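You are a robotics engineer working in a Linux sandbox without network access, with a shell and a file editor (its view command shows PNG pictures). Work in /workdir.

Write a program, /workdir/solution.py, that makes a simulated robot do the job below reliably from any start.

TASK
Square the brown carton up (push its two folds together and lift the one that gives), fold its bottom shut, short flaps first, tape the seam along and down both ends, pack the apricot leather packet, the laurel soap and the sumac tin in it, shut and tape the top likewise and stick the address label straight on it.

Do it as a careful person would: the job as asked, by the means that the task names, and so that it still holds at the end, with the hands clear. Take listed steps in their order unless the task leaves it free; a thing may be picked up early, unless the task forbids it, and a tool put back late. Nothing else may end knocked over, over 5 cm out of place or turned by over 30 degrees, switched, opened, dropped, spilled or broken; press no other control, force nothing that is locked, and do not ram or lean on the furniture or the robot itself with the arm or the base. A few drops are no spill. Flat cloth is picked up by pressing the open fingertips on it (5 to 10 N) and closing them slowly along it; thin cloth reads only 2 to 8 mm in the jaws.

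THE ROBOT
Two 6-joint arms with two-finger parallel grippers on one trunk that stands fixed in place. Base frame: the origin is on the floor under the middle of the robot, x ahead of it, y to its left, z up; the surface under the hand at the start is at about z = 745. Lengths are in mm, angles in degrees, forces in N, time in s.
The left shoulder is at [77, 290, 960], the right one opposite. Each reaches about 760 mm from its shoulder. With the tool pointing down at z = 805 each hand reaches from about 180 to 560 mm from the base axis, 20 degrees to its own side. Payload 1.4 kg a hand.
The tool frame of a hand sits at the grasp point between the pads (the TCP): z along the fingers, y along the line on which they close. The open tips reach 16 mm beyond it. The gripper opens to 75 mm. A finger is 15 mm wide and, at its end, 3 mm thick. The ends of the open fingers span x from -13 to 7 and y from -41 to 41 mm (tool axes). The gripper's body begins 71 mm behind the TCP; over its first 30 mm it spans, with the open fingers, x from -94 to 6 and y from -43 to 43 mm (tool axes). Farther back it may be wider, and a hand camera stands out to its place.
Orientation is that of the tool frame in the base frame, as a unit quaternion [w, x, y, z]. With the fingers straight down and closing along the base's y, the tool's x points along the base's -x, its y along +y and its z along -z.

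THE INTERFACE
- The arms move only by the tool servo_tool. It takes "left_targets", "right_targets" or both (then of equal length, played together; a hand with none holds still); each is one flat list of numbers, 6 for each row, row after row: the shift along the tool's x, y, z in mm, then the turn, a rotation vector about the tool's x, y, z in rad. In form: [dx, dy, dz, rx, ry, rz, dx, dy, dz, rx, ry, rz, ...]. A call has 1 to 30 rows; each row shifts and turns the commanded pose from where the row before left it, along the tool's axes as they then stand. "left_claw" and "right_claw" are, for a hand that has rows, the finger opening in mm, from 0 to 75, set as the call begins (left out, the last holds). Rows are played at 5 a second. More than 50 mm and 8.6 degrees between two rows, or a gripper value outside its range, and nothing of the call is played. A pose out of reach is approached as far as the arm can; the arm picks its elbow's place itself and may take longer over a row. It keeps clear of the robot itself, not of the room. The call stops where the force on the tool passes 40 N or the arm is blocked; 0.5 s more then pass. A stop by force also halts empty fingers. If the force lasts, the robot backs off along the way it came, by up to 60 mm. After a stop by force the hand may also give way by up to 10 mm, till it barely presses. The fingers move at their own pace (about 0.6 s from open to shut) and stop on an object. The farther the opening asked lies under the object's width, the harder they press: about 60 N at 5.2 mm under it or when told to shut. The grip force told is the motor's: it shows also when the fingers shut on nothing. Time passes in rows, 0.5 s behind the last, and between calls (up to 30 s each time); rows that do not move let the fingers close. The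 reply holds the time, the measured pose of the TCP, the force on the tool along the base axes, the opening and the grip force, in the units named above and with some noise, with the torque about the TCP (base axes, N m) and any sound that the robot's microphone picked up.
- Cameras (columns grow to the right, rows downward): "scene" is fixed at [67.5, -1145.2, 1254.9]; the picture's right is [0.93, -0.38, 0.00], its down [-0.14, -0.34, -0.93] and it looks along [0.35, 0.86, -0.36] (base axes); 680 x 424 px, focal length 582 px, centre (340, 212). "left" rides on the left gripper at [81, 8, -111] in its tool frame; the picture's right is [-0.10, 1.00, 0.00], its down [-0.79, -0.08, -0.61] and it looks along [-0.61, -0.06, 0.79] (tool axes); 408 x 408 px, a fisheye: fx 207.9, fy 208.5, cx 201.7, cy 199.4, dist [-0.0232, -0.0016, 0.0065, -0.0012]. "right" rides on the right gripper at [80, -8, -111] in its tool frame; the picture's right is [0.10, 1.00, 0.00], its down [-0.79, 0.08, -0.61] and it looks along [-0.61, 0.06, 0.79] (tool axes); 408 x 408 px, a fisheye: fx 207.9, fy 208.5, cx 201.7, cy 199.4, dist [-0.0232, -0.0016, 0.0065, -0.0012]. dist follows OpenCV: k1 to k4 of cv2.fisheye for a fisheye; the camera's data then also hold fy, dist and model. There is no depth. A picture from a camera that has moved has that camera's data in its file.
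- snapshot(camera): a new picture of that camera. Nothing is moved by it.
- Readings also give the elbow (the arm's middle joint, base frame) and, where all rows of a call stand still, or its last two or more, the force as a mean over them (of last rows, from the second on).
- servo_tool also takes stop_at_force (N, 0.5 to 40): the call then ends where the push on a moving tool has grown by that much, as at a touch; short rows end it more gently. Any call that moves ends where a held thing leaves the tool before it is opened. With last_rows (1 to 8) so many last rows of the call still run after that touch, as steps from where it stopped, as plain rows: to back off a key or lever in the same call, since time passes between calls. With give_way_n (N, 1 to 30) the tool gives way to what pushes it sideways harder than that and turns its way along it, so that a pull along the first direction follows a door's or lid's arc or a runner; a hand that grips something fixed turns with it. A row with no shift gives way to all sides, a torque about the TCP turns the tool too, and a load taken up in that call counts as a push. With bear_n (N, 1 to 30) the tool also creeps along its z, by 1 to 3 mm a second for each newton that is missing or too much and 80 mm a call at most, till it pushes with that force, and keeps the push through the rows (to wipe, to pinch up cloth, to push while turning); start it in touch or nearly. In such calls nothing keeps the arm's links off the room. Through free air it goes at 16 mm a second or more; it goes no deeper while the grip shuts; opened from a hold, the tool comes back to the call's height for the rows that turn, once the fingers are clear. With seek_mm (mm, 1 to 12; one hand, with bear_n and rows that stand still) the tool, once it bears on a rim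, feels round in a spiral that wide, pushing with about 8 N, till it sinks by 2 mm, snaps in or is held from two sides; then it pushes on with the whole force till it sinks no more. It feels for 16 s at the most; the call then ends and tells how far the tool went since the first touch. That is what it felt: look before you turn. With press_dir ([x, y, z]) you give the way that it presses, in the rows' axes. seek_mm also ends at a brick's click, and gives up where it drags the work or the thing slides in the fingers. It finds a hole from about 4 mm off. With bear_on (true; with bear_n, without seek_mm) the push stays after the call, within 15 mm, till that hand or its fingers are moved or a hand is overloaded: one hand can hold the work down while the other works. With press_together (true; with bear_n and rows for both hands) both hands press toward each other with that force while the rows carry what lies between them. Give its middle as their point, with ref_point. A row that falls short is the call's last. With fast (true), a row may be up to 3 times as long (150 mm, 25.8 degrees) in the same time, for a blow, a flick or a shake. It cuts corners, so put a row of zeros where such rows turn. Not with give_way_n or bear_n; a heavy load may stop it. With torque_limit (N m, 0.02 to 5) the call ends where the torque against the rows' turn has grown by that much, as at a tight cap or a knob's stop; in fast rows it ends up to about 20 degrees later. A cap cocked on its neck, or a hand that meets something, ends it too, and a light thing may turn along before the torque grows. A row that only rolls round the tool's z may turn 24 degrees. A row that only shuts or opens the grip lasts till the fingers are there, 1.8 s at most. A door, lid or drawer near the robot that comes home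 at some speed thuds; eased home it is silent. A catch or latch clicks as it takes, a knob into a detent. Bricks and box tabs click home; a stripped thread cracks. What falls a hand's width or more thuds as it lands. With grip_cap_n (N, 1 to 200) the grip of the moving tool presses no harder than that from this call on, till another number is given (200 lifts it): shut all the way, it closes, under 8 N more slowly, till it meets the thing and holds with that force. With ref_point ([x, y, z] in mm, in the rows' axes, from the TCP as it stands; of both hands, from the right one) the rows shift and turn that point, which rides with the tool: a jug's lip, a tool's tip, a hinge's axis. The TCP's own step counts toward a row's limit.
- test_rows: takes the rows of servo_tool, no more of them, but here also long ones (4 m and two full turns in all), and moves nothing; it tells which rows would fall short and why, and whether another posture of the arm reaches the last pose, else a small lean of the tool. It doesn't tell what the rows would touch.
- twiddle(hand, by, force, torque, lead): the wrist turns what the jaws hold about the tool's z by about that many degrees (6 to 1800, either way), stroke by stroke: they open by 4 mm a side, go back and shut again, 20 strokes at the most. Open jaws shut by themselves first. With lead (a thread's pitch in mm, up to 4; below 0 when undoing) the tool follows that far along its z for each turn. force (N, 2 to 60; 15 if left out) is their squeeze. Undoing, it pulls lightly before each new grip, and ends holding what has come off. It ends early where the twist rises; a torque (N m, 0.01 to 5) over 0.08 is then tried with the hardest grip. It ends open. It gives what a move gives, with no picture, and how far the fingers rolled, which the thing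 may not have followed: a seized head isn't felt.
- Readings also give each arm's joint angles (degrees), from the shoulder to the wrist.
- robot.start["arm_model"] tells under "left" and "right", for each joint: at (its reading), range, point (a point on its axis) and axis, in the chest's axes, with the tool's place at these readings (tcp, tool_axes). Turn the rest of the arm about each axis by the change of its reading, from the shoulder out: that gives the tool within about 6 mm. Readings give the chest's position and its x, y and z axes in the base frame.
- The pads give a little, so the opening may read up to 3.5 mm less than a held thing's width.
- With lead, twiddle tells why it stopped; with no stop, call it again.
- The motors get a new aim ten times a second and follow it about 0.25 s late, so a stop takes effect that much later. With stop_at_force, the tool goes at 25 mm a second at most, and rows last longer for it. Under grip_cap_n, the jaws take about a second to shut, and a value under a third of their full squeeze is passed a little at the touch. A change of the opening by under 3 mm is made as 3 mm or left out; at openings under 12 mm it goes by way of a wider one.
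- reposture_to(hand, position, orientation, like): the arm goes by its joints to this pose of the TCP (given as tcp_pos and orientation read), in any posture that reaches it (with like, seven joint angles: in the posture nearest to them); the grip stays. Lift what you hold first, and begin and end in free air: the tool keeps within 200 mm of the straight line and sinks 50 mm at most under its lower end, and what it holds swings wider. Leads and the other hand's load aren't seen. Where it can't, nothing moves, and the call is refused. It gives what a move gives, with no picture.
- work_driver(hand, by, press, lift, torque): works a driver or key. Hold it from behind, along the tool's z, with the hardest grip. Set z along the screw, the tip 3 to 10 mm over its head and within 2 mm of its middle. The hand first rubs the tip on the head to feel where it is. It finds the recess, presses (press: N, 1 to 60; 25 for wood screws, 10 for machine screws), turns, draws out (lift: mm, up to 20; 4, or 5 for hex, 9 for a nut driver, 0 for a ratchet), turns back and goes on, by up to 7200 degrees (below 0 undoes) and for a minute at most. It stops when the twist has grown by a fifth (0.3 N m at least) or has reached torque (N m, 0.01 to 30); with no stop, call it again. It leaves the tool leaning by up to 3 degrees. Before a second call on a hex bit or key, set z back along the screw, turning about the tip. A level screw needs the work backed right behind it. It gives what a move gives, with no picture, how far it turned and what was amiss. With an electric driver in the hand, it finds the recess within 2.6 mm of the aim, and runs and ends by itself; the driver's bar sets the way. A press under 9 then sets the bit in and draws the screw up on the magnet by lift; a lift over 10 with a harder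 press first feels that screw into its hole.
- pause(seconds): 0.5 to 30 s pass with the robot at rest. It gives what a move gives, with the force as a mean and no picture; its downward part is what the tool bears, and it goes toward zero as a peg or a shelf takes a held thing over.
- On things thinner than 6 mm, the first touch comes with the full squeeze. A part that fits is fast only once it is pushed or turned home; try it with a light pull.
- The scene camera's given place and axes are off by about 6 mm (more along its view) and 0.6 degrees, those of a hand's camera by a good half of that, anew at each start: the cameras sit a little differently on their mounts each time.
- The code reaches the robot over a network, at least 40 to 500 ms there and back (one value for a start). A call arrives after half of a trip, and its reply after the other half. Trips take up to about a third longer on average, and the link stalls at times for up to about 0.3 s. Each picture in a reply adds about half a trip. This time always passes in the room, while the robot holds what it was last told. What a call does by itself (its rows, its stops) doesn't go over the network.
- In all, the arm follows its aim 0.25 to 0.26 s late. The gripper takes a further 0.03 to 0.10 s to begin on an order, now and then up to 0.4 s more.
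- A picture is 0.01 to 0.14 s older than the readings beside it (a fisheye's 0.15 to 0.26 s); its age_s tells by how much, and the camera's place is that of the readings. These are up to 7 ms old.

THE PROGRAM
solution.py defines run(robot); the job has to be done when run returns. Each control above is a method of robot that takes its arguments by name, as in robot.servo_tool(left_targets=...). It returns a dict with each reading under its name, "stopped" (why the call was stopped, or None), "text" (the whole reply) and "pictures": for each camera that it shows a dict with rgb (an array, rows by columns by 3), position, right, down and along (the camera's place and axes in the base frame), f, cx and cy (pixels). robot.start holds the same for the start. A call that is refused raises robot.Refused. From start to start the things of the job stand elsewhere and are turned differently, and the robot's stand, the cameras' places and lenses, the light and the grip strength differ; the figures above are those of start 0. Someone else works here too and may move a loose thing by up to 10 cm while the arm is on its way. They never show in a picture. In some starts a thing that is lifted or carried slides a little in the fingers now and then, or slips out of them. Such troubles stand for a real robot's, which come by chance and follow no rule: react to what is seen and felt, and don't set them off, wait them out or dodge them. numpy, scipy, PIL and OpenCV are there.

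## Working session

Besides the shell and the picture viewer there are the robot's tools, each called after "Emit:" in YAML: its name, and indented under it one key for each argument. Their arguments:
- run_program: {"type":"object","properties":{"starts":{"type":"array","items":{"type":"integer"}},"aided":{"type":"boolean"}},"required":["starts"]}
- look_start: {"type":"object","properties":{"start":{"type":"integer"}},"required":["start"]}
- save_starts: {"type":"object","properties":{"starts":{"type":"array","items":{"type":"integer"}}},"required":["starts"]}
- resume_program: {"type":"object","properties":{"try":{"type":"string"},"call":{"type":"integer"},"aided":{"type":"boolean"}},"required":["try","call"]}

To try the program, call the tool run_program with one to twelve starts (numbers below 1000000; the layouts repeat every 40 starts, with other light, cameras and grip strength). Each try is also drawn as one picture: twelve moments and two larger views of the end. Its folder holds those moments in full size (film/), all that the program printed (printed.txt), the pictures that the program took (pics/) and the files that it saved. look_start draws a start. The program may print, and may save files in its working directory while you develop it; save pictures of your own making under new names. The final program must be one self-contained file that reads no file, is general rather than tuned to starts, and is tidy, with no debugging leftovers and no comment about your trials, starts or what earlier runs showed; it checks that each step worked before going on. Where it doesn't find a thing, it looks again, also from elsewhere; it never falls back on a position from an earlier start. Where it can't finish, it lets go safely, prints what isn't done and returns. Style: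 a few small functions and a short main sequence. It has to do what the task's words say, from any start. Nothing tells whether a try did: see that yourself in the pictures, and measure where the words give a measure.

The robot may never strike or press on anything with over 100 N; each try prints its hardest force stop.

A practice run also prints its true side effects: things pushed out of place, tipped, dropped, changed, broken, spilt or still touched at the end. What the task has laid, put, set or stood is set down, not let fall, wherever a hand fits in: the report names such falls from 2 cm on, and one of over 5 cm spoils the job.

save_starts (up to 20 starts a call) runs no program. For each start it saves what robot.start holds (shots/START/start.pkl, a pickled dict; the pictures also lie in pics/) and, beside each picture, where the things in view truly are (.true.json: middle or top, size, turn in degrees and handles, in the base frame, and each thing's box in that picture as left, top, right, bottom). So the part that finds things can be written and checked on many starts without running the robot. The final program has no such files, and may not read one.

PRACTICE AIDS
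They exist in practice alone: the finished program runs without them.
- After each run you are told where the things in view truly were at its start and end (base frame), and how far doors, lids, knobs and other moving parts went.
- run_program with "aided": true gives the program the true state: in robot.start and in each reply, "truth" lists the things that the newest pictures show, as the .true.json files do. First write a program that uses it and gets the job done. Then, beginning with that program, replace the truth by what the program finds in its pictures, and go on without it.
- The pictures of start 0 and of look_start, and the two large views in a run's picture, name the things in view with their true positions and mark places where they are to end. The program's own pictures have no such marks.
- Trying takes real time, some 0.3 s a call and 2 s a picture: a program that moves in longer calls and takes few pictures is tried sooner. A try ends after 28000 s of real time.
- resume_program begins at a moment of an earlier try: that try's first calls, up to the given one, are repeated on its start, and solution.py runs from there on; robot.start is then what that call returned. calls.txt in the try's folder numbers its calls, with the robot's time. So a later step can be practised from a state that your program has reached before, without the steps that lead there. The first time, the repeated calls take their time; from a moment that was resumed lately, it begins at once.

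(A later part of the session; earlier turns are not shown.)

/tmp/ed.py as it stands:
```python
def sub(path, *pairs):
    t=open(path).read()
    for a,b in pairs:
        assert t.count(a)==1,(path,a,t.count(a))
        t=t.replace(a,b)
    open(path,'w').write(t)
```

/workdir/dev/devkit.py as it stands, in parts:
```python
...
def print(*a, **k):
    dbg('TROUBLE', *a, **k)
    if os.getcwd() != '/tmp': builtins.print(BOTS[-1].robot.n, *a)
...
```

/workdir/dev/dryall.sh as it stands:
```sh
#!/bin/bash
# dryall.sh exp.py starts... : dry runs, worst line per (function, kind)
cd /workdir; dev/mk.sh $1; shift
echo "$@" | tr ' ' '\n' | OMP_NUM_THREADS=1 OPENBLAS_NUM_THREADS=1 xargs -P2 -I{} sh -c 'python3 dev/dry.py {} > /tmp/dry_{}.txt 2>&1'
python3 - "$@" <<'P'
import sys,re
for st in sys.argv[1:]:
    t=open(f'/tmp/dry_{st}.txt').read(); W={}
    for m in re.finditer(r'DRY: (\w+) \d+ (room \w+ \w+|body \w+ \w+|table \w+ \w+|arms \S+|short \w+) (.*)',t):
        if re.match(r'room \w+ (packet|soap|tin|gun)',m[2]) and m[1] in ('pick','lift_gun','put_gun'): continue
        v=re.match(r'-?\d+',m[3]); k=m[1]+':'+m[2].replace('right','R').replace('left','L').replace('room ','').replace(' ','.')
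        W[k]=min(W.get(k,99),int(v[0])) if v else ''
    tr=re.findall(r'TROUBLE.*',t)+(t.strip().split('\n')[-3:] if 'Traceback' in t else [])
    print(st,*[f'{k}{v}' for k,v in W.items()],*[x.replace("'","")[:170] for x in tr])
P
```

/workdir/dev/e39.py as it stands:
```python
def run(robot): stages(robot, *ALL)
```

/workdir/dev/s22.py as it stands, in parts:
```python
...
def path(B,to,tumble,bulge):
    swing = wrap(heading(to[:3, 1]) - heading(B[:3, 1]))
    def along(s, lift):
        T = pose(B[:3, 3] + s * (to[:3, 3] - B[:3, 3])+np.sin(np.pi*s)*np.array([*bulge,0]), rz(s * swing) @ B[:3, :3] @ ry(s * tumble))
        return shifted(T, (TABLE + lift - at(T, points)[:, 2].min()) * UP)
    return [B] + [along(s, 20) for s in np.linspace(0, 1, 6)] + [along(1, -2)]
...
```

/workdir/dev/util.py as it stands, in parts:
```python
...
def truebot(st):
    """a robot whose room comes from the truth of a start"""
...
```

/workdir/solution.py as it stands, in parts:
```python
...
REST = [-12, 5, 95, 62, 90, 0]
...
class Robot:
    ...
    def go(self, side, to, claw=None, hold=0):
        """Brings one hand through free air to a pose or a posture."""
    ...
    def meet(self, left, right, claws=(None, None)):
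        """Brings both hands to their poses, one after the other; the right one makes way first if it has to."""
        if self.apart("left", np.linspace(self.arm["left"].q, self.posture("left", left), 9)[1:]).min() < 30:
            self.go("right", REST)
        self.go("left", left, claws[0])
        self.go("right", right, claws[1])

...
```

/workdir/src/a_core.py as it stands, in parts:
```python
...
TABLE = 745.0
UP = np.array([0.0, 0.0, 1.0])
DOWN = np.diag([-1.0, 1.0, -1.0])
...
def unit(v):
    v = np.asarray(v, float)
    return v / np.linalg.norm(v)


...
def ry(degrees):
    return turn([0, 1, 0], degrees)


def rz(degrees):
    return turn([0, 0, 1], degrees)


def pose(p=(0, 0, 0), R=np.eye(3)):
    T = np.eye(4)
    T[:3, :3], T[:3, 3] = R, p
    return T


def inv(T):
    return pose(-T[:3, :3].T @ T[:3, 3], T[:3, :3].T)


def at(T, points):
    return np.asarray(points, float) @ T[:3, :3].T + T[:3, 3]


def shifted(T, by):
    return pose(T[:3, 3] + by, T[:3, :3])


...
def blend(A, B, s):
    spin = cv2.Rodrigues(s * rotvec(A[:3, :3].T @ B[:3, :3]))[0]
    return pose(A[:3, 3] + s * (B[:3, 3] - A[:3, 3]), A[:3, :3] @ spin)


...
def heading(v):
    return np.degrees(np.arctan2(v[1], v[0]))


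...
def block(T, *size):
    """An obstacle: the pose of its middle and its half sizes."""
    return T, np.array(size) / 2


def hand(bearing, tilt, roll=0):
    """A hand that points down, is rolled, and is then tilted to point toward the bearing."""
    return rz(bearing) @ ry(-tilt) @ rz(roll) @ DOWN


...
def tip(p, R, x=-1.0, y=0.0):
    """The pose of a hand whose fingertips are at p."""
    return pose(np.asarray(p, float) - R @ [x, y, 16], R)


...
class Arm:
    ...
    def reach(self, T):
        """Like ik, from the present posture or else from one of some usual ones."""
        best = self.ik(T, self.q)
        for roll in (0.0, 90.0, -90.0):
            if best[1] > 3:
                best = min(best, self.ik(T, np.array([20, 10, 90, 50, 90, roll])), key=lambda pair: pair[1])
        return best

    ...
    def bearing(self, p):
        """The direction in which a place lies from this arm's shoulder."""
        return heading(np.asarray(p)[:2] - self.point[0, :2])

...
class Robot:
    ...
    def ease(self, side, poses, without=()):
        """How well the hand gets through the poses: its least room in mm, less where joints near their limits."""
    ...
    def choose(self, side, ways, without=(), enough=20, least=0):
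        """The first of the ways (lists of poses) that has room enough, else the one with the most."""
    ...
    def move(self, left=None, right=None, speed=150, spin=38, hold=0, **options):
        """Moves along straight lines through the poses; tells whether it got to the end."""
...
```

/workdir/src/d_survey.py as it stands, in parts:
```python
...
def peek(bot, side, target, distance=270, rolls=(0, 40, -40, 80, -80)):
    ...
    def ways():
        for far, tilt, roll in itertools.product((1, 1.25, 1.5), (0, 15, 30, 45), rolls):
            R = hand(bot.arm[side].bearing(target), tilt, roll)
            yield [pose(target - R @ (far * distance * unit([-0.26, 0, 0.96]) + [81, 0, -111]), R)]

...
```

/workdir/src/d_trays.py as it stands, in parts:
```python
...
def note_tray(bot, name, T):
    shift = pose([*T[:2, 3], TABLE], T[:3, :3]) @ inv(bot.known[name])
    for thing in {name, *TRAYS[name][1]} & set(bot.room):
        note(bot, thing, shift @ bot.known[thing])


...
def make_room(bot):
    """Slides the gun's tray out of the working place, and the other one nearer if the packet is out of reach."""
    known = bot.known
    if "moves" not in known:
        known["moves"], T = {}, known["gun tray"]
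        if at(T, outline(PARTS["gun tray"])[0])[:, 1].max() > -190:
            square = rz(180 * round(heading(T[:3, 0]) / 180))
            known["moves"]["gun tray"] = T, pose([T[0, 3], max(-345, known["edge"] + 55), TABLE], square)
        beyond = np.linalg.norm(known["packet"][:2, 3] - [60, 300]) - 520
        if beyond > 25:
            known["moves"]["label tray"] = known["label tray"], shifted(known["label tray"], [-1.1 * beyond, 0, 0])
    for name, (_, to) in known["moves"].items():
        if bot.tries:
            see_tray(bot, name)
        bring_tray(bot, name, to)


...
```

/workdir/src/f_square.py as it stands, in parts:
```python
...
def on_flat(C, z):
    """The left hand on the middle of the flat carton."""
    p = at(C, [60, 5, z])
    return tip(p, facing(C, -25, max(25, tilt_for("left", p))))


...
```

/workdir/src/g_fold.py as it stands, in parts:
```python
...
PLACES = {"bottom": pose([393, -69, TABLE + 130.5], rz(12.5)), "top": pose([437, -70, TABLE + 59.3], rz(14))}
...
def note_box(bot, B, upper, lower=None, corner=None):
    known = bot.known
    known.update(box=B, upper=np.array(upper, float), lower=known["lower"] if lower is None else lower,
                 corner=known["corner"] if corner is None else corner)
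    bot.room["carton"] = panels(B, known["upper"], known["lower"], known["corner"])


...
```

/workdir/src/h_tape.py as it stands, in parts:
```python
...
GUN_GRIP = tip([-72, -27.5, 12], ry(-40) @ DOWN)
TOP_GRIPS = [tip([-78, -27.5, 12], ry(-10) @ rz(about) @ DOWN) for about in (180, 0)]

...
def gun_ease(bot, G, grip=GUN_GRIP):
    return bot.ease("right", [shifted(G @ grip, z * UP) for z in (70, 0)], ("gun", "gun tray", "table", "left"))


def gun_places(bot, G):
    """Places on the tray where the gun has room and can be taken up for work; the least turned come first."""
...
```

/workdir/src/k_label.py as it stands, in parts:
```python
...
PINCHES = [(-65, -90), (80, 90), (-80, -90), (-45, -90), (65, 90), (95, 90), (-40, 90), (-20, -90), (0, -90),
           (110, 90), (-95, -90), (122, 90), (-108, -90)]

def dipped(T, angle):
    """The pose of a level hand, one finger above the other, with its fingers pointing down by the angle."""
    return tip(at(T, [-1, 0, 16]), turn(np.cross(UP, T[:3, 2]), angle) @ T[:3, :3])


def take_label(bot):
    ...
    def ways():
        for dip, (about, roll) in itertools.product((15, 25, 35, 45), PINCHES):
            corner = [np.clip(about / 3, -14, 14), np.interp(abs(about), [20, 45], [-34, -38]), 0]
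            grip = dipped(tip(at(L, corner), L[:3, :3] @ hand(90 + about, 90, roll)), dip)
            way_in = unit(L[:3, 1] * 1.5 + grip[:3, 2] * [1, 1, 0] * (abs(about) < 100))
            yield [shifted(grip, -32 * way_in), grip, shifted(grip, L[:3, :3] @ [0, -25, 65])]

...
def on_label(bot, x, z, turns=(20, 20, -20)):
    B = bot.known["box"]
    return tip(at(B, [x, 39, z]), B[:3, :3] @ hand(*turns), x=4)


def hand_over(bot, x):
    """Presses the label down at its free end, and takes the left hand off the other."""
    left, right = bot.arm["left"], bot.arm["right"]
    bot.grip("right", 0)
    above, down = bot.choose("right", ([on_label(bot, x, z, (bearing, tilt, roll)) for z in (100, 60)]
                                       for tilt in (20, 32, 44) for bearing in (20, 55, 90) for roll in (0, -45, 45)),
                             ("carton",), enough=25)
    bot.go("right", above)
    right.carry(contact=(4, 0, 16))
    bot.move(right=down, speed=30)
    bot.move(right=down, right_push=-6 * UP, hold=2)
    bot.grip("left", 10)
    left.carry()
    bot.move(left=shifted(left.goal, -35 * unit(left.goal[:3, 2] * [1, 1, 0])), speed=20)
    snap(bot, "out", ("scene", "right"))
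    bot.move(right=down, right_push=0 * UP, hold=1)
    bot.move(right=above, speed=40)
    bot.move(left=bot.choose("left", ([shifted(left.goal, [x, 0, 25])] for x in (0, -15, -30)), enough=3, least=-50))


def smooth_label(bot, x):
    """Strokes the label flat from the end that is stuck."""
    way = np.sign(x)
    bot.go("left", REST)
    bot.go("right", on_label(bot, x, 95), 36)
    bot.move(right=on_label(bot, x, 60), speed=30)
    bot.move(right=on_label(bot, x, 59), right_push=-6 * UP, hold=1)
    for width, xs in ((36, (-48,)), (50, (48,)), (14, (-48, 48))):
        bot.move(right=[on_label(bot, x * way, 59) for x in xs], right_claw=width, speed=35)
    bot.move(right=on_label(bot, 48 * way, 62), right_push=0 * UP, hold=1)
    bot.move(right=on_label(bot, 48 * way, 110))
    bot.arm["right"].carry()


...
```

```bash
cd /workdir; sed -i 's/p = at(C, \[60, 5, z\])/p = at(C, [52, 13, z])/' src/f_square.py; sed -i "s/m\[1\] in ('pick','lift_gun','put_gun')/m[1] in ('pick','grip_gun','lay_gun')/" dev/dryall.sh; time dev/dryall.sh dev/e39.py 14 0 23 10 8 9 37 1 21 39 11 35 33 26
```

```text
14
0
23
10 TROUBLE stick_label: the left hand cannot reach [392.  19. 867.]
8
9 TROUBLE tape: the right hand has no room to work TROUBLE tape: the right hand has no room to work TROUBLE tape: the right hand has no room to work TROUBLE tape: the right hand has no room to work TROUBLE GAVE UP tape
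37 hook_flap:arms.cmd4 TROUBLE tape: the right hand has no room to work TROUBLE tape: the right hand has no room to work TROUBLE tape: the right hand has no room to work TROUBLE tape: the right hand has no room to work TROUBLE GAVE UP tape
1
21 drag_tray:L.label-9 let_go:L.label-9 hook_flap:arms.cmd4 TROUBLE tape: the right hand has no room to work TROUBLE tape: the right hand has no room to work TROUBLE tape: the right hand has no room to work TROUBLE tape: the right hand has no room to work TROUBLE GAVE UP tape
39 drag_tray:L.label-7 let_go:L.label-8 TROUBLE stick_label: the left hand cannot reach [392.  19. 867.]
11 TROUBLE tape: the right hand has no room to work TROUBLE tape: the right hand has no room to work TROUBLE tape: the right hand has no room to work TROUBLE tape: the right hand has no room to work TROUBLE GAVE UP tape
35 TROUBLE tape: the right hand has no room to work TROUBLE tape: the right hand has no room to work TROUBLE tape: the right hand has no room to work TROUBLE tape: the right hand has no room to work TROUBLE GAVE UP tape
33 drag_tray:R.soap-2 let_go:R.soap-2 TROUBLE stick_label: the right hand has no room to work
26 push_folds:L.label-2
real	4m7.884s
user	7m38.061s
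sys	0m20.708s
```

```bash
cd /workdir; for s in 10 39 33; do grep -B6 -A2 "TROUBLE" /tmp/dry_$s.txt | grep -v "fit \[" | cut -c1-200; done; grep "^rim\|^gun\|tray" /tmp/dry_{9,37,21,11,35,8,1,33,39}.txt | cut -c1-150 | uniq | head -50
```

```text
label [335. 330. 745.] 125.0 1.2 0.6
grip [ 0.7 -0.2 -0.7]
686 in l [377. 328. 835.] e[ 0. -1.  1.] a1 P[-0.1  0.4  0.1] w30 r [ 380. -370.  996.] e[-0. -2. -1.] a1 P[ 0.3  0.3 -0.3] w50
689 peeled l [398. 345. 903.] e[1. 1. 4.] a0 P[-0.1 -0.2 -0.4] w3 r [ 380. -370.  996.] e[-0. -2. -1.] a1 P[ 0.3  0.3 -0.3] w50
dip 10.0 0.6 0.6 white 1
705 down l [390. -12. 866.] e[ 1. -0. -1.] a0 P[ 0.2 -0.4 -0.4] w3 r [428. -73. 973.] e[ 0.  0. -2.] a1 P[ 0.2  0.1 -0.5] w50
TROUBLE stick_label: the left hand cannot reach [392.  19. 867.]
['stick_label', 'hand_over', 'move', 'solve']
711 trouble l [390. -12. 866.] e[ 1. -0. -1.] a0 P[ 0.2 -0.4 -0.4] w10 r [456. -25. 860.] e[-1. -1. -5.] a1 P[-0.4 -0.1  1.4] w3
label [434.4 291.9 745. ] 90.0 1.2 0.6
grip [ 0.7 -0.2 -0.7]
711 in l [468. 266. 835.] e[-0. -2.  1.] a1 P[-0.   0.4  0.1] w30 r [ 380. -370.  996.] e[-0. -2. -1.] a1 P[ 0.3  0.3 -0.3] w50
714 peeled l [493. 269. 897.] e[-0.  1. -2.] a1 P[ 0.2 -0.3  0.3] w3 r [ 380. -370.  996.] e[-0. -2. -1.] a1 P[ 0.3  0.3 -0.3] w50
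dip 10.0 0.6 0.6 white 1
730 down l [390. -12. 866.] e[ 1. -0. -1.] a0 P[ 0.2 -0.4 -0.4] w3 r [428. -73. 973.] e[ 0.  0. -2.] a1 P[ 0.2  0.1 -0.5] w50
TROUBLE stick_label: the left hand cannot reach [392.  19. 867.]
['stick_label', 'hand_over', 'move', 'solve']
736 trouble l [390. -12. 866.] e[ 1. -0. -1.] a0 P[ 0.2 -0.4 -0.4] w10 r [456. -25. 860.] e[-1. -1. -5.] a1 P[-0.4 -0.1  1.4] w3
checkpoint 14_tape at call 693
693  l [ 366.    7. 1032.] e[ 0. -0. -2.] a1 P[ 0.3 -0.2 -0.5] w75 r [ 345. -120. 1032.] e[ 1.  0. -1.] a0 P[-0.1 -0.1  0.4] w50
label [637. 397. 745.] -94.0 1.2 0.6
grip [ 0.   1.  -0.3]
708 in l [588. 401. 824.] e[ 0. -0. -4.] a1 P[-1.8 -0.4  0.7] w30 r [ 380. -369.  996.] e[-0. -2. -1.] a1 P[ 0.3  0.3 -0.3] w50
711 peeled l [562. 403. 893.] e[-1.  0.  1.] a0 P[ 2.1  0.5 -0.5] w3 r [ 380. -369.  996.] e[-0. -2. -1.] a1 P[ 0.3  0.3 -0.3] w50
TROUBLE stick_label: the right hand has no room to work
['stick_label', 'lay_label', 'peek', 'choose']
719 trouble l [385. -42. 927.] e[-1. -1. -2.] a0 P[ 0.6 -0.1 -0.2] w3 r [ 399.  -69. 1025.] e[ 0.  0. -2.] a1 P[ 0.1  0.2 -0.4] w50
/tmp/dry_9.txt:rim [  3.2 122.   21. ] [-0.4  0.  -0.9]
/tmp/dry_9.txt:gun tray [ 526.1 -346.1  745. ] 180.0 0.6
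/tmp/dry_9.txt:gun [ 491.3 -312.   745. ] 180.0 1.2 0.6
/tmp/dry_37.txt:rim [  3.2 122.   21. ] [-0.4  0.  -0.9]
/tmp/dry_37.txt:gun tray [ 461.5 -316.1  745. ] 180.0 0.6
/tmp/dry_37.txt:gun [ 426.7 -281.9  745. ] 180.0 1.2 0.6
/tmp/dry_21.txt:rim [  3.2 122.   21. ] [-0.4  0.  -0.9]
/tmp/dry_21.txt:gun tray [ 466.3 -316.1  745. ] 180.0 0.6
/tmp/dry_21.txt:rim [-87.    3.2  21. ] [-0.  -0.4 -0.9]
/tmp/dry_21.txt:DRY: drag_tray 67 room left label -2 [596. 468. 778.]
/tmp/dry_21.txt:DRY: drag_tray 68 room left label -7 [587. 468. 777.]
/tmp/dry_21.txt:DRY: drag_tray 70 room left label -9 [434. 466. 766.]
/tmp/dry_21.txt:label tray [413.9 550.1 745. ] 102.0 0.6
/tmp/dry_21.txt:gun [ 431.5 -281.9  745. ] 180.0 1.2 0.6
/tmp/dry_11.txt:rim [  3.2 122.   21. ] [-0.4  0.  -0.9]
/tmp/dry_11.txt:gun tray [ 497.6 -346.2  745. ] 180.0 0.6
/tmp/dry_11.txt:gun [ 462.8 -312.   745. ] 180.0 1.2 0.6
/tmp/dry_35.txt:rim [  3.2 122.   21. ] [-0.4  0.  -0.9]
/tmp/dry_35.txt:gun tray [ 531.9 -346.2  745. ] 180.0 0.6
/tmp/dry_35.txt:gun [ 497.1 -312.   745. ] 180.0 1.2 0.6
/tmp/dry_8.txt:gun [ 348.6 -410.4  745. ] -157.0 1.2 0.6
/tmp/dry_8.txt:gun [ 365.3 -385.9  745. ] 45.0 1.2 0.6
/tmp/dry_8.txt:gun [ 348.6 -410.4  745. ] -157.0 1.2 0.6
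/tmp/dry_8.txt:checkpoint 17_return_trays at call 777
/tmp/dry_1.txt:rim [ -33.2 -122.    21. ] [ 0.4 -0.  -0.9]
/tmp/dry_1.txt:gun tray [ 428.4 -346.4  745. ] -0.0 0.6
/tmp/dry_1.txt:gun [ 463.2 -380.6  745. ] -0.0 1.2 0.6
/tmp/dry_1.txt:gun tray [ 428.4 -346.4  745. ] -0.0 0.6
/tmp/dry_1.txt:rim [  0. 122.  21.] [ 0.  0. -1.]
/tmp/dry_1.txt:gun tray [ 429.9 -297.2  745. ] 4.0 0.6
/tmp/dry_1.txt:checkpoint 17_return_trays at call 800
/tmp/dry_33.txt:rim [ -3.2 122.   21. ] [ 0.4  0.  -0.9]
/tmp/dry_33.txt:DRY: drag_tray 49 room right soap -2 [ 427. -224.  766.]
/tmp/dry_33.txt:gun tray [ 424.9 -347.2  745. ] -1.0 0.6
/tmp/dry_33.txt:gun [ 459.6 -381.5  745. ] -1.0 1.2 0.6
/tmp/dry_33.txt:gun tray [ 424.9 -347.2  745. ] -1.0 0.6
/tmp/dry_33.txt:rim [  0. 122.  21.] [ 0.  0. -1.]
/tmp/dry_33.txt:gun tray [ 429.8 -343.8  745. ] -12.0 0.6
/tmp/dry_33.txt:checkpoint 17_return_trays at call 809
/tmp/dry_39.txt:rim [ 87.  -26.8  21. ] [-0.  -0.4 -0.9]
/tmp/dry_39.txt:DRY: drag_tray 51 room left label -7 [510. 380. 767.]
/tmp/dry_39.txt:label tray [478.4 292.1 745. ] 90.0 0.6
/tmp/dry_39.txt:gun [ 444.1 -485.5  745. ] 1.0 1.2 0.6
/tmp/dry_39.txt:label tray [478.4 292.1 745. ] 90.0 0.6
/tmp/dry_39.txt:rim [ 87.  -26.8  21. ] [-0.  -0.4 -0.9]
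/tmp/dry_39.txt:label tray [549.7 292.1 745. ] 90.0 0.6
/tmp/dry_39.txt:checkpoint 17_return_trays at call 810
```

```bash
cd /workdir/dev; cat > s42.py <<'E'
from util import *
import time
for st,tray in ((9,(526,-346)),(37,(461,-316)),(11,(498,-346))):
    g=truebot(st); note_tray(g,'gun tray',pose([*tray,745],rz(180))); g.known.update(lower=(0,0,0,0),corner=90); note_box(g,PLACES['bottom'],(97,97,54,54))
    G=g.known['gun']; g.arm['right'].width=50
    t=time.time(); P=list(itertools.islice(gun_places(g,G),30)); print(st,len(P),round(time.time()-t),[ (T[:2,3].round().tolist(),round(heading(T[:3,0]))) for T in P[:12]])
    for grip in TOP_GRIPS:
        print('  start',round(gun_ease(g,G,grip)), g.arm['right'].reach(G@grip))
        for to in P[:30:6]:
            print('   ',round(heading(to[:3,0])),[round(g.ease('right',[shifted(blend(G, to, s), 55 * UP) @ grip],("gun", "gun tray", "table"))) for s in np.linspace(0,1,7)], round(g.ease('right',[to@grip],("gun", "gun tray", "table"))))
E
python3 s42.py
```

```text
9 30 0 [([616.0, -306.0], -45), ([616.0, -316.0], -45), ([616.0, -326.0], -45), ([606.0, -306.0], -45), ([466.0, -296.0], 45), ([456.0, -296.0], 45), ([456.0, -306.0], 45), ([446.0, -296.0], 45), ([446.0, -306.0], 45), ([446.0, -316.0], 45), ([446.0, -326.0], 45), ([436.0, -296.0], 45)]
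  start -97 (array([ 1.5, 77.8, 29.5, 74.2, 89.7,  1.5]), np.float64(43.05374384498003))
    -45 [-93, -94, -85, -67, -1, 13, -72] -72
    45 [-93, -90, -78, -49, 41, 37, 10] 8
    45 [-93, -89, -77, 14, 41, 37, 15] 15
    -30 [-93, -91, -78, -72, 9, 8, -144] -144
    -30 [-93, -90, -76, -5, -7, 11, -133] -133
  start -257 (array([   3.7,   61.2,   58.1,   70.7,   89.4, -115.5]), np.float64(217.32072794603897))
    -45 [-257, -203, -133, -57, -3, 3, 45] 45
    45 [-257, -192, -126, -57, 41, 37, 39] 4
    45 [-257, -192, -126, -58, 41, 37, 48] 22
    -30 [-257, -195, -116, 10, -6, 27, 89] 61
    -30 [-257, -196, -119, 6, -22, 8, 66] 66
37 30 0 [([401.0, -266.0], 45), ([391.0, -266.0], 45), ([381.0, -266.0], 45), ([381.0, -276.0], 45), ([381.0, -286.0], 45), ([381.0, -296.0], 45), ([381.0, -306.0], 45), ([371.0, -266.0], 45), ([371.0, -276.0], 45), ([371.0, -286.0], 45), ([371.0, -296.0], 45), ([371.0, -306.0], 45)]
  start -104 (array([ 5. , 81. , 22.6, 85.5, 89.1,  4.9]), np.float64(4.723211525336685))
    45 [-51, -79, 27, 47, 44, 39, 1] 1
    45 [-51, -57, 30, 38, 36, 36, 30] 16
    -30 [-51, -96, -11, -25, -24, -21, -118] -118
    -30 [-51, -51, -18, -25, -27, -24, -115] -115
    30 [-51, -88, 28, 43, 40, 36, -102] -102
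  start -242 (array([   8. ,   46.8,   85.6,   57.5,   88.6, -115.5]), np.float64(202.4748191741068))
    45 [-242, -178, -112, -43, 44, 39, 40] 10
    45 [-242, -181, -119, -54, 36, 36, 41] 10
    -30 [-242, -211, -134, -49, -22, -24, 37] 37
    -30 [-242, -211, -134, -50, -9, -22, 32] 32
    30 [-242, -172, -99, 15, 40, 36, 40] 8
11 30 0 [([588.0, -306.0], -45), ([588.0, -316.0], -45), ([588.0, -326.0], -45), ([438.0, -296.0], 45), ([428.0, -296.0], 45), ([428.0, -306.0], 45), ([418.0, -296.0], 45), ([418.0, -306.0], 45), ([418.0, -316.0], 45), ([418.0, -326.0], 45), ([408.0, -296.0], 45), ([408.0, -306.0], 45)]
  start -91 (array([ 1.6, 88.5,  7.3, 85.5, 89.7,  1.6]), np.float64(28.421020957364554))
    -45 [-84, -81, -75, -67, -7, 7, -70] -70
    45 [-84, -81, -79, 39, 44, 39, 14] 14
    45 [-84, -81, -50, 40, 38, 36, 27] 27
    -30 [-84, -78, -64, -4, 3, 11, -143] -143
    -30 [-84, -74, -53, -16, -13, 5, -131] -131
  start -257 (array([   3.9,   53.8,   72.3,   63.8,   89.3, -115.5]), np.float64(216.78185207579247))
    -45 [-257, -204, -134, -58, -19, -3, 39] 39
    45 [-257, -192, -126, -57, 44, 39, 45] 19
    45 [-257, -193, -129, -62, 38, 36, 48] 21
    -30 [-257, -196, -117, -7, -12, 21, 84] 61
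    -30 [-257, -197, -120, -21, -22, 1, 60] 60
```

```bash
cd /workdir/dev; cat > s42.py <<'E'
from util import *
g=truebot(14); g.known.update(lower=[90]*4,corner=90); left=g.arm['left']; left.width=3
for name,B in (('nom',PLACES['top']),('near',shifted(PLACES['top'],[-15,10,0])),('far',shifted(PLACES['top'],[15,-15,0])),('alt',shifted(PLACES['top'],[25,20,0]))):
  note_box(g,B,[90]*4); print(name)
  for about,roll in PINCHES:
    L=np.eye(4); corner = [np.clip(about / 3, -14, 14), np.interp(abs(about), [20, 45], [-34, -38]), 0]
    held=inv(tip(corner, hand(90 + about, 90, roll)))
    def hands(dip):
        T = max((B @ pose([0, 39, 60], rz(about)) @ inv(held) for about in (90, -90)), key=lambda T: T[:3, 2] @ B[:3, :2] @ [0.4, -1])
        rise = 80 * rz(heading(T[:3, 2])) @ [1 - np.cos(np.radians(dip)), 0, np.sin(np.radians(dip))]
        return [shifted(dipped(T, dip), by) for by in (rise + 30 * UP, rise, 12 * UP,-35*T[:3,2])]
    out=[]
    for dip in (10,16,22,30,40):
        W=hands(dip); out.append(f"{g.ease('left',W[:3]):4.0f}/{g.ease('left',W[2:],('carton',)):<4.0f}")
    W=hands(16)
    print(f'  {about:4d} {roll:4d} head {heading(W[0][:3,2]):4.0f}',*out,left.reach(W[2])[0].round())
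E
python3 s42.py
```

```text
nom
   -65  -90 head  -51  -44/-48     6/9       8/39      9/63     10/71   [ 50.  29. 149. -73.  89. -90.]
    80   90 head  -86    4/32      6/45      8/52      9/63     10/78   [ 17.  46. 101. -18.  26.  54.]
   -80  -90 head  -66    0/-94     6/20      8/42      9/33     10/25   [ 40.  29. 149. -70.  66. -97.]
   -45  -90 head  -31    1/-49     6/4       8/22      9/47     10/64   [ 61.  31. 142. -65. 118. -81.]
    65   90 head -101    4/17      6/35      8/53      9/71     10/82   [17. 58. 70. 32. 17. 21.]
    95   90 head  -71    4/30      6/36      8/44      9/55     10/71   [ 19.  40. 117. -42.  40.  70.]
   -40   90 head  -26    0/-100    6/15      8/28      9/39     10/32   [ 48.  29. 150. -71. 111.  96.]
   -20  -90 head   -6   -6/-17     1/1       7/20      9/45     10/75   [ 67.  37. 121. -38. 147. -64.]
     0  -90 head   14   -6/2       0/15      7/32      9/56     10/86   [ 68.  48.  90.  15. 162. -28.]
   110   90 head  -56    4/23      6/31      8/39      9/51     10/66   [ 22.  36. 129. -56.  58.  80.]
   -95  -90 head  -81    4/15      6/14      8/-44   -44/-48   -56/-63  [  32.   29.  144.  -59.   44. -108.]
   122   90 head  -44    4/3       6/31      8/39      9/51     10/66   [ 27.  34. 135. -63.  74.  85.]
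  -108  -90 head  -94    4/-59   -65/-68   -88/-93  -106/-113 -116/-126 [  27.   29.  135.  -38.   28. -116.]
near
   -65  -90 head  -51  -63/-68     6/-43     8/34      9/51     10/57   [ 51.  28. 154. -75.  90. -90.]
    80   90 head  -86    4/30      6/36      8/44      9/55     10/71   [ 16.  43. 106. -19.  26.  53.]
   -80  -90 head  -66  -56/-60     6/10      8/40      9/34     10/26   [ 41.  27. 154. -73.  66. -97.]
   -45  -90 head  -31   -0/-63     6/-2      8/17      9/38     10/50   [ 62.  30. 146. -67. 120. -81.]
    65   90 head -101    4/17      6/35      8/52      9/62     10/77   [16. 54. 77. 31. 17. 19.]
    95   90 head  -71    4/21      6/28      8/37      9/49     10/65   [ 18.  38. 122. -45.  40.  70.]
   -40   90 head  -26  -57/-61     6/7       8/15      9/30     10/30   [ 49.  27. 154. -74. 112.  97.]
   -20  -90 head   -6   -6/-21     1/-3      7/16      9/39     10/64   [ 68.  35. 125. -39. 148. -62.]
     0  -90 head   14   -6/-12     0/4       7/23      9/48     10/75   [ 69.  46.  93.  17. 163. -24.]
   110   90 head  -56    4/16      6/24      8/33      9/46     10/61   [ 22.  34. 134. -59.  57.  79.]
   -95  -90 head  -81    4/5       6/13      8/-45   -44/-48   -56/-63  [  32.   27.  149.  -62.   43. -108.]
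   122   90 head  -44    4/-52     6/24      8/33      9/46     10/61   [ 27.  33. 140. -66.  74.  85.]
  -108  -90 head  -94    4/-63   -67/-69   -90/-94  -107/-114 -116/-127 [  26.   27.  140.  -40.   27. -116.]
far
   -65  -90 head  -51    4/-83     6/18      8/43      9/74     10/74   [ 50.  31. 144. -69.  89. -90.]
    80   90 head  -86    4/36      6/49      8/62      9/75     10/89   [ 18.  49.  95. -17.  27.  56.]
   -80  -90 head  -66    4/-67     6/31      8/43      9/34     10/26   [ 41.  31. 144. -67.  66. -97.]
   -45  -90 head  -31    1/-12     6/14      8/30      9/54     10/79   [ 60.  33. 137. -62. 117. -81.]
    65   90 head -101    4/18      6/35      8/53      9/72   -382/70   [18. 62. 63. 32. 17. 24.]
    95   90 head  -71    4/34      6/49      8/56      9/67     10/81   [ 20.  43. 112. -40.  42.  71.]
   -40   90 head  -26    4/-71     6/19      8/42      9/40     10/33   [ 48.  31. 144. -68. 111.  96.]
   -20  -90 head   -6   -6/-4      1/10      7/27      9/53     10/84   [ 66.  40. 116. -36. 146. -65.]
     0  -90 head   14   -6/16      0/27      7/42      9/66     10/90   [ 67.  52.  84.  15. 162. -31.]
   110   90 head  -56    4/34      6/42      8/50      9/61     10/75   [ 24.  39. 124. -54.  59.  80.]
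   -95  -90 head  -81    4/25      6/16      8/0     -46/-46   -55/-62  [  33.   31.  139.  -57.   44. -107.]
   122   90 head  -44    4/15      6/42      8/50      9/60     10/75   [ 28.  37. 130. -60.  75.  86.]
  -108  -90 head  -94    4/-50   -61/-63   -84/-88  -103/-109 -114/-124 [  28.   32.  130.  -37.   28. -116.]
alt
   -65  -90 head  -51  -44/-44     6/11      8/45      9/65     10/62   [ 44.  29. 149. -72.  83. -92.]
    80   90 head  -86    4/27      6/34      8/42      9/54     10/69   [14. 49. 93. -9. 24. 49.]
   -80  -90 head  -66    4/-73     6/31      8/33      9/21     10/12   [  34.   29.  148.  -68.   60. -100.]
   -45  -90 head  -31    1/-60     6/15      8/37      9/60     10/89   [ 55.  31. 143. -67. 113. -83.]
    65   90 head -101    4/17      6/35      8/53      9/55    -44/48   [14. 66. 54. 50. 16. 11.]
    95   90 head  -71    4/22      6/29      8/38      9/50     10/66   [ 15.  42. 112. -37.  37.  68.]
   -40   90 head  -26    0/-102    6/15      8/46      9/51     10/45   [ 42.  29. 149. -71. 105.  94.]
   -20  -90 head   -6   -6/-1      1/17      7/34      9/58     10/90   [ 62.  37. 124. -43. 143. -68.]
     0  -90 head   14   -6/24      0/36      7/50      9/73     10/104  [ 64.  46.  96.   1. 160. -38.]
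   110   90 head  -56    4/14      6/23      8/32      9/45     10/60   [ 18.  38. 124. -53.  54.  78.]
   -95  -90 head  -81    4/25      6/0     -45/-45   -60/-65   -73/-81  [  27.   29.  141.  -54.   39. -111.]
   122   90 head  -44    4/14      6/23      8/32      9/45     10/60   [ 22.  36. 132. -60.  69.  84.]
  -108  -90 head  -94  -52/-53   -90/-92  -112/-117 -128/-136 -135/-147 [  22.   30.  130.  -28.   24. -116.]
```

```bash
cd /workdir/dev; cat > s53.py <<'E'
from util import *
def pinch_ways(L,about,roll,dip):
    corner = [np.clip(about / 3, -14, 14), np.interp(abs(about), [20, 45], [-34, -38]), 0]
    grip = dipped(tip(at(L, corner), L[:3, :3] @ hand(90 + about, 90, roll)), dip)
    way_in = unit(L[:3, 1] * 1.5 + grip[:3, 2] * [1, 1, 0] * (abs(about) < 100))
    return [shifted(grip, -32 * way_in), grip, shifted(grip, L[:3, :3] @ [0, -25, 65])]
if __name__=='__main__':
  for st in range(40):
    g=truebot(st); g.known.update(lower=[90]*4,corner=90); note_box(g,PLACES['top'],[90]*4); g.arm['left'].width=30
    del g.room['packet']
    beyond = np.linalg.norm(g.known["packet"][:2, 3] - [60, 300]) - 520
    if beyond>25: note_tray(g,'label tray',shifted(g.known['label tray'],[-1.1*beyond,0,0]))
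    L = g.known["label"] @ pose([0, 0, 78]); g.room["label"] = [block(L @ pose([0, 37, -36]), 120, 110, 75)]
    E={(a,r):max((round(g.ease('left',pinch_ways(L,a,r,d))),d) for d in (15,25,35,45)) for a,r in PINCHES}
    print(st,L[:2,3].round(),round(heading(L[:3,0])),' '.join(f'{a}:{e}@{d}' for (a,r),(e,d) in E.items() if e>-3))
E
python3 s53.py
```

```text
0 [461. 246.] -177 80:17@45 65:18@25 95:13@45 110:6@45
1 [364. 433.] 69 -65:18@25 -80:17@45 -95:13@45 -108:7@45
2 [424. 240.] -106 -40:16@35 0:9@45
3 [488. 230.] -177 80:17@45 65:18@25 95:13@45 110:5@45
4 [478. 286.] -79 -40:18@25 -20:13@35 0:15@25
5 [613. 275.] -98 -40:16@35 -20:17@15 0:15@25
6 [579. 300.] -80 -45:20@15 -40:19@15 -20:15@25 0:15@25
7 [323. 285.] 172 80:10@45
8 [279. 319.] 84 -65:0@45 -80:17@45 -95:13@45 -108:7@45
9 [619. 465.] -72 -45:2@15 -40:14@45 -20:17@15 0:17@15
10 [323. 330.] 125 -108:7@45
11 [668. 429.] -94 -20:2@15 0:17@15
12 [480. 252.] -163 80:17@45 65:18@25 95:13@45
13 [415. 278.] 111 80:0@45 110:6@45 122:1@45
14 [415. 255.] -170 80:17@45 65:17@35 95:13@45
15 [469. 239.] 176 80:17@45 65:18@25 95:13@45 110:6@45
16 [442. 330.] 25 -65:18@25 -80:17@45 -45:16@35 -95:13@45 -108:7@45
17 [599. 296.] -79 -45:20@15 -40:19@15 -20:15@25 0:17@15
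18 [490. 279.] -90 -40:18@25 -20:13@35 0:13@35
19 [358. 342.] -5 -65:16@45 -80:5@45 -45:16@35 -20:17@15 0:13@35
20 [446. 265.] -135 65:16@45 -40:1@45
21 [373. 541.] 102 -80:17@45 -95:13@45 -108:7@45
22 [383. 260.] 135 80:0@45 95:13@45 110:6@45 122:1@45
23 [364. 242.] 94 80:17@45 95:13@45 110:6@45 122:1@45 -108:7@45
24 [440. 340.] -15 -65:17@35 -80:17@45 -45:19@15 -20:17@15 0:15@25 -95:13@45
25 [399. 290.] 81 110:6@45 -95:13@45 122:1@45 -108:7@45
26 [519. 255.] -157 80:17@45 65:18@25 95:12@25
27 [608. 300.] -88 -45:0@15 -40:16@35 -20:15@25 0:15@25
28 [369. 271.] 92 95:13@45 110:6@45 -95:4@45 122:1@45 -108:7@45
29 [457. 314.] 79 -95:13@45 122:1@45 -108:7@45
30 [582. 292.] -94 -40:14@45 -20:15@25 0:15@25
31 [367. 342.] -15 -65:12@45 -45:16@35 -20:15@25 0:15@25
32 [431. 329.] 1 -65:18@25 -80:17@45 -45:20@15 -20:15@25 -95:13@45 -108:7@45
33 [625. 397.] -94 -20:4@25 0:17@15
34 [485. 326.] -58 -45:16@35 -40:18@25 -20:15@25 0:17@15
35 [533. 527.] -50 -45:16@25 -40:19@15 -20:15@25 0:17@15
36 [570. 320.] -67 -45:18@25 -40:18@25 -20:15@25 0:17@15
37 [566. 546.] -78 -20:17@15 0:15@25
38 [437. 301.] 99 110:2@45 122:1@45 -108:7@45
39 [437. 292.] 90 110:6@45 122:1@45 -108:7@45
```

```bash
cd /workdir/dev; cat > s42.py <<'E'
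from s53 import *
g=truebot(14); g.known.update(lower=[90]*4,corner=90); left=g.arm['left']; left.width=3; B=PLACES['top']; note_box(g,B,[90]*4)
LAY={}
for about in range(-135,136,9):
  for roll in (90,-90):
    corner = [np.clip(about / 3, -14, 14), np.interp(abs(about), [20, 45], [-34, -38]), 0]
    held=inv(tip(corner, hand(90 + about, 90, roll)))
    def hands(dip,y):
        T = max((B @ pose([0, y, 60], rz(about)) @ inv(held) for about in (90, -90)), key=lambda T: T[:3, 2] @ B[:3, :2] @ [0.4, -1])
        rise = 80 * rz(heading(T[:3, 2])) @ [1 - np.cos(np.radians(dip)), 0, np.sin(np.radians(dip))]
        return [shifted(dipped(T, dip), by) for by in (rise + 30 * UP, rise, 12 * UP)]
    LAY[about,roll]=max((round(g.ease('left',hands(d,y),('carton',))),d,y) for d in (10,16,22,30) for y in (39,))
print({k:v[:2] for k,v in LAY.items() if v[0]>3})
for st in (10,38,39,29,13,7,20):
    g=truebot(st); g.known.update(lower=[90]*4,corner=90); note_box(g,PLACES['top'],[90]*4); g.arm['left'].width=30
    del g.room['packet']
    beyond = np.linalg.norm(g.known["packet"][:2, 3] - [60, 300]) - 520
    if beyond>25: note_tray(g,'label tray',shifted(g.known['label tray'],[-1.1*beyond,0,0]))
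    L = g.known["label"] @ pose([0, 0, 78]); g.room["label"] = [block(L @ pose([0, 37, -36]), 120, 110, 75)]
    E={(a,r):max((round(g.ease('left',pinch_ways(L,a,r,d))),d) for d in (15,25,35,45,55)) for a,r in LAY}
    print(st,L[:2,3].round(),round(heading(L[:3,0])),' '.join(f'{a}/{r}:{e}@{d}({LAY[a,r][0]})' for (a,r),(e,d) in E.items() if e>0))
E
python3 s42.py
```

```text
{(-126, 90): (77, 30), (-117, 90): (82, 30), (-108, 90): (94, 30), (-108, -90): (7, 10), (-99, 90): (100, 30), (-99, -90): (34, 10), (-90, 90): (95, 30), (-90, -90): (36, 16), (-81, 90): (88, 30), (-81, -90): (46, 16), (-72, 90): (81, 30), (-72, -90): (62, 22), (-63, 90): (75, 30), (-63, -90): (79, 30), (-54, 90): (72, 30), (-54, -90): (79, 30), (-45, 90): (60, 22), (-45, -90): (73, 30), (-36, 90): (42, 22), (-36, -90): (71, 30), (-27, 90): (34, 16), (-27, -90): (72, 30), (-18, 90): (11, 10), (-18, -90): (75, 30), (-9, -90): (80, 30), (0, -90): (81, 30), (9, -90): (57, 30), (63, 90): (71, 30), (72, 90): (86, 30), (81, 90): (96, 30), (81, -90): (19, 10), (90, 90): (91, 30), (90, -90): (40, 10), (99, 90): (84, 30), (99, -90): (40, 16), (108, 90): (80, 30), (108, -90): (56, 16), (117, 90): (77, 30), (117, -90): (65, 22), (126, 90): (76, 30), (126, -90): (82, 30), (135, 90): (73, 30), (135, -90): (101, 30)}
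10 [323. 330.] 125 -126/-90:1@55(-227) -117/-90:4@55(-98) -108/-90:8@55(7) -99/-90:12@55(34)
38 [437. 301.] 99 -126/-90:1@55(-227) -117/-90:4@55(-98) -108/-90:8@55(7) 90/90:13@55(91) 99/90:11@55(84) 108/90:8@55(80) 117/90:4@55(77) 126/90:1@55(76)
39 [437. 292.] 90 -126/-90:1@55(-227) -117/-90:4@55(-98) -108/-90:8@55(7) -99/-90:12@55(34) 99/90:12@55(84) 108/90:8@55(80) 117/90:4@55(77) 126/90:1@55(76)
29 [457. 314.] 79 -126/-90:1@55(-227) -117/-90:4@55(-98) -108/-90:8@55(7) -99/-90:11@55(34) -90/-90:12@55(36) 117/90:4@55(77) 126/90:1@55(76)
13 [415. 278.] 111 -126/-90:1@55(-227) -117/-90:4@55(-98) 72/90:15@55(86) 81/90:16@55(96) 90/90:14@55(91) 99/90:12@55(84) 108/90:8@55(80) 117/90:4@55(77) 126/90:1@55(76)
7 [323. 285.] 172 -9/90:8@55(3) 0/90:8@55(-108) 9/90:8@55(-235) 18/90:5@55(-153) 54/90:1@55(-60) 63/90:9@55(71) 72/90:15@55(86) 81/90:16@55(96) 90/90:14@55(91) 90/-90:6@55(40) 99/90:12@55(84) 99/-90:3@55(40) 108/90:8@55(80) 117/90:4@55(77) 126/90:1@55(76)
20 [446. 265.] -135 -54/90:10@55(72) -45/90:12@55(60) -36/90:11@55(42) -27/90:9@55(34) -18/90:8@55(11) -9/90:11@45(3) 0/90:10@45(-108) 9/90:16@15(-235) 18/90:15@25(-153) 18/-90:4@35(-64) 27/90:16@25(-189) 27/-90:12@45(-236) 36/90:15@35(-154) 36/-90:13@45(-218) 45/90:14@45(-112) 45/-90:14@45(-198) 54/90:15@45(-60) 54/-90:14@45(-164) 63/90:16@45(71) 63/-90:13@55(-178) 72/-90:10@55(-66) 81/-90:10@55(19) 90/-90:6@55(40) 99/-90:3@55(40)
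```

```bash
cd /workdir; python3 - <<'E'
import sys,re; sys.path.insert(0,'/tmp')
from ed import sub
sub('src/d_survey.py',
('''        for far, tilt, roll in itertools.product((1, 1.25, 1.5), (0, 15, 30, 45), rolls):
            R = hand(bot.arm[side].bearing(target), tilt, roll)
''','''        inward = (0, -45, 45) if side == "left" else (0, 45, -45)
        for aside, far, tilt, roll in itertools.product(inward, (1, 1.25, 1.5), (0, 15, 30, 45), rolls):
            R = hand(bot.arm[side].bearing(target) + aside, tilt, roll)
'''))
sub('src/k_label.py',
('''(110, 90), (-95, -90), (122, 90), (-108, -90)]''','''(110, 90), (-92, -90), (122, 90), (-101, -90)]'''),
('''itertools.product((15, 25, 35, 45), PINCHES)''','''itertools.product((15, 25, 35, 45, 55), PINCHES)'''),
('''    bot.move(left=shifted(left.goal, -35 * unit(left.goal[:3, 2] * [1, 1, 0])), speed=20)
''','''    out = left.goal[:3, 3] - 35 * unit(left.goal[:3, 2] * [1, 1, 0])
    ways = ([pose(out, rz(swing) @ left.goal[:3, :3])] for swing in (0, 12, -12, 24))
    bot.move(left=bot.choose("left", ways, ("carton",), enough=5, least=-50), speed=20)
'''))
sub('src/h_tape.py',
('''TOP_GRIPS = [tip([-78, -27.5, 12], ry(-10) @ rz(about) @ DOWN) for about in (180, 0)]''',
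 '''TOP_GRIPS = [tip([-78, -27.5, 12], ry(lean) @ rz(about) @ DOWN) for lean in (0, -10, 10, 20) for about in (180, 0)]'''))
sub('src/d_trays.py',
('''pose([T[0, 3], max(-345, known["edge"] + 55), TABLE], square)''','''pose([min(T[0, 3], 470), max(-345, known["edge"] + 55), TABLE], square)'''))
E
time dev/dryall.sh dev/e39.py 10 9 37 21 39 11 35 33
```

```text
10
9
37 hook_flap:arms.cmd4
21 drag_tray:L.label-9 let_go:L.label-9 hook_flap:arms.cmd4
39 drag_tray:L.label-7 let_go:L.label-8
11
35
33 drag_tray:R.soap-2 let_go:R.soap-2 TROUBLE stick_label: the left hand finds no free way to [380. 368. 998.]
real	3m17.621s
user	5m46.586s
sys	0m24.684s
```

```bash
cd /workdir; python3 - <<'E'
import sys,re; sys.path.insert(0,'/tmp')
from ed import sub
sub('src/k_label.py',
('''    bot.go("left", REST)
    bot.go("right", on_label(bot, x, 95), 36)
''','''    bot.meet(REST, on_label(bot, x, 95), (None, 36))
'''))
E
dev/dryall.sh dev/e39.py 33 3; grep -c . solution.py
```

```text
33 drag_tray:R.soap-2 let_go:R.soap-2
3
1959
```

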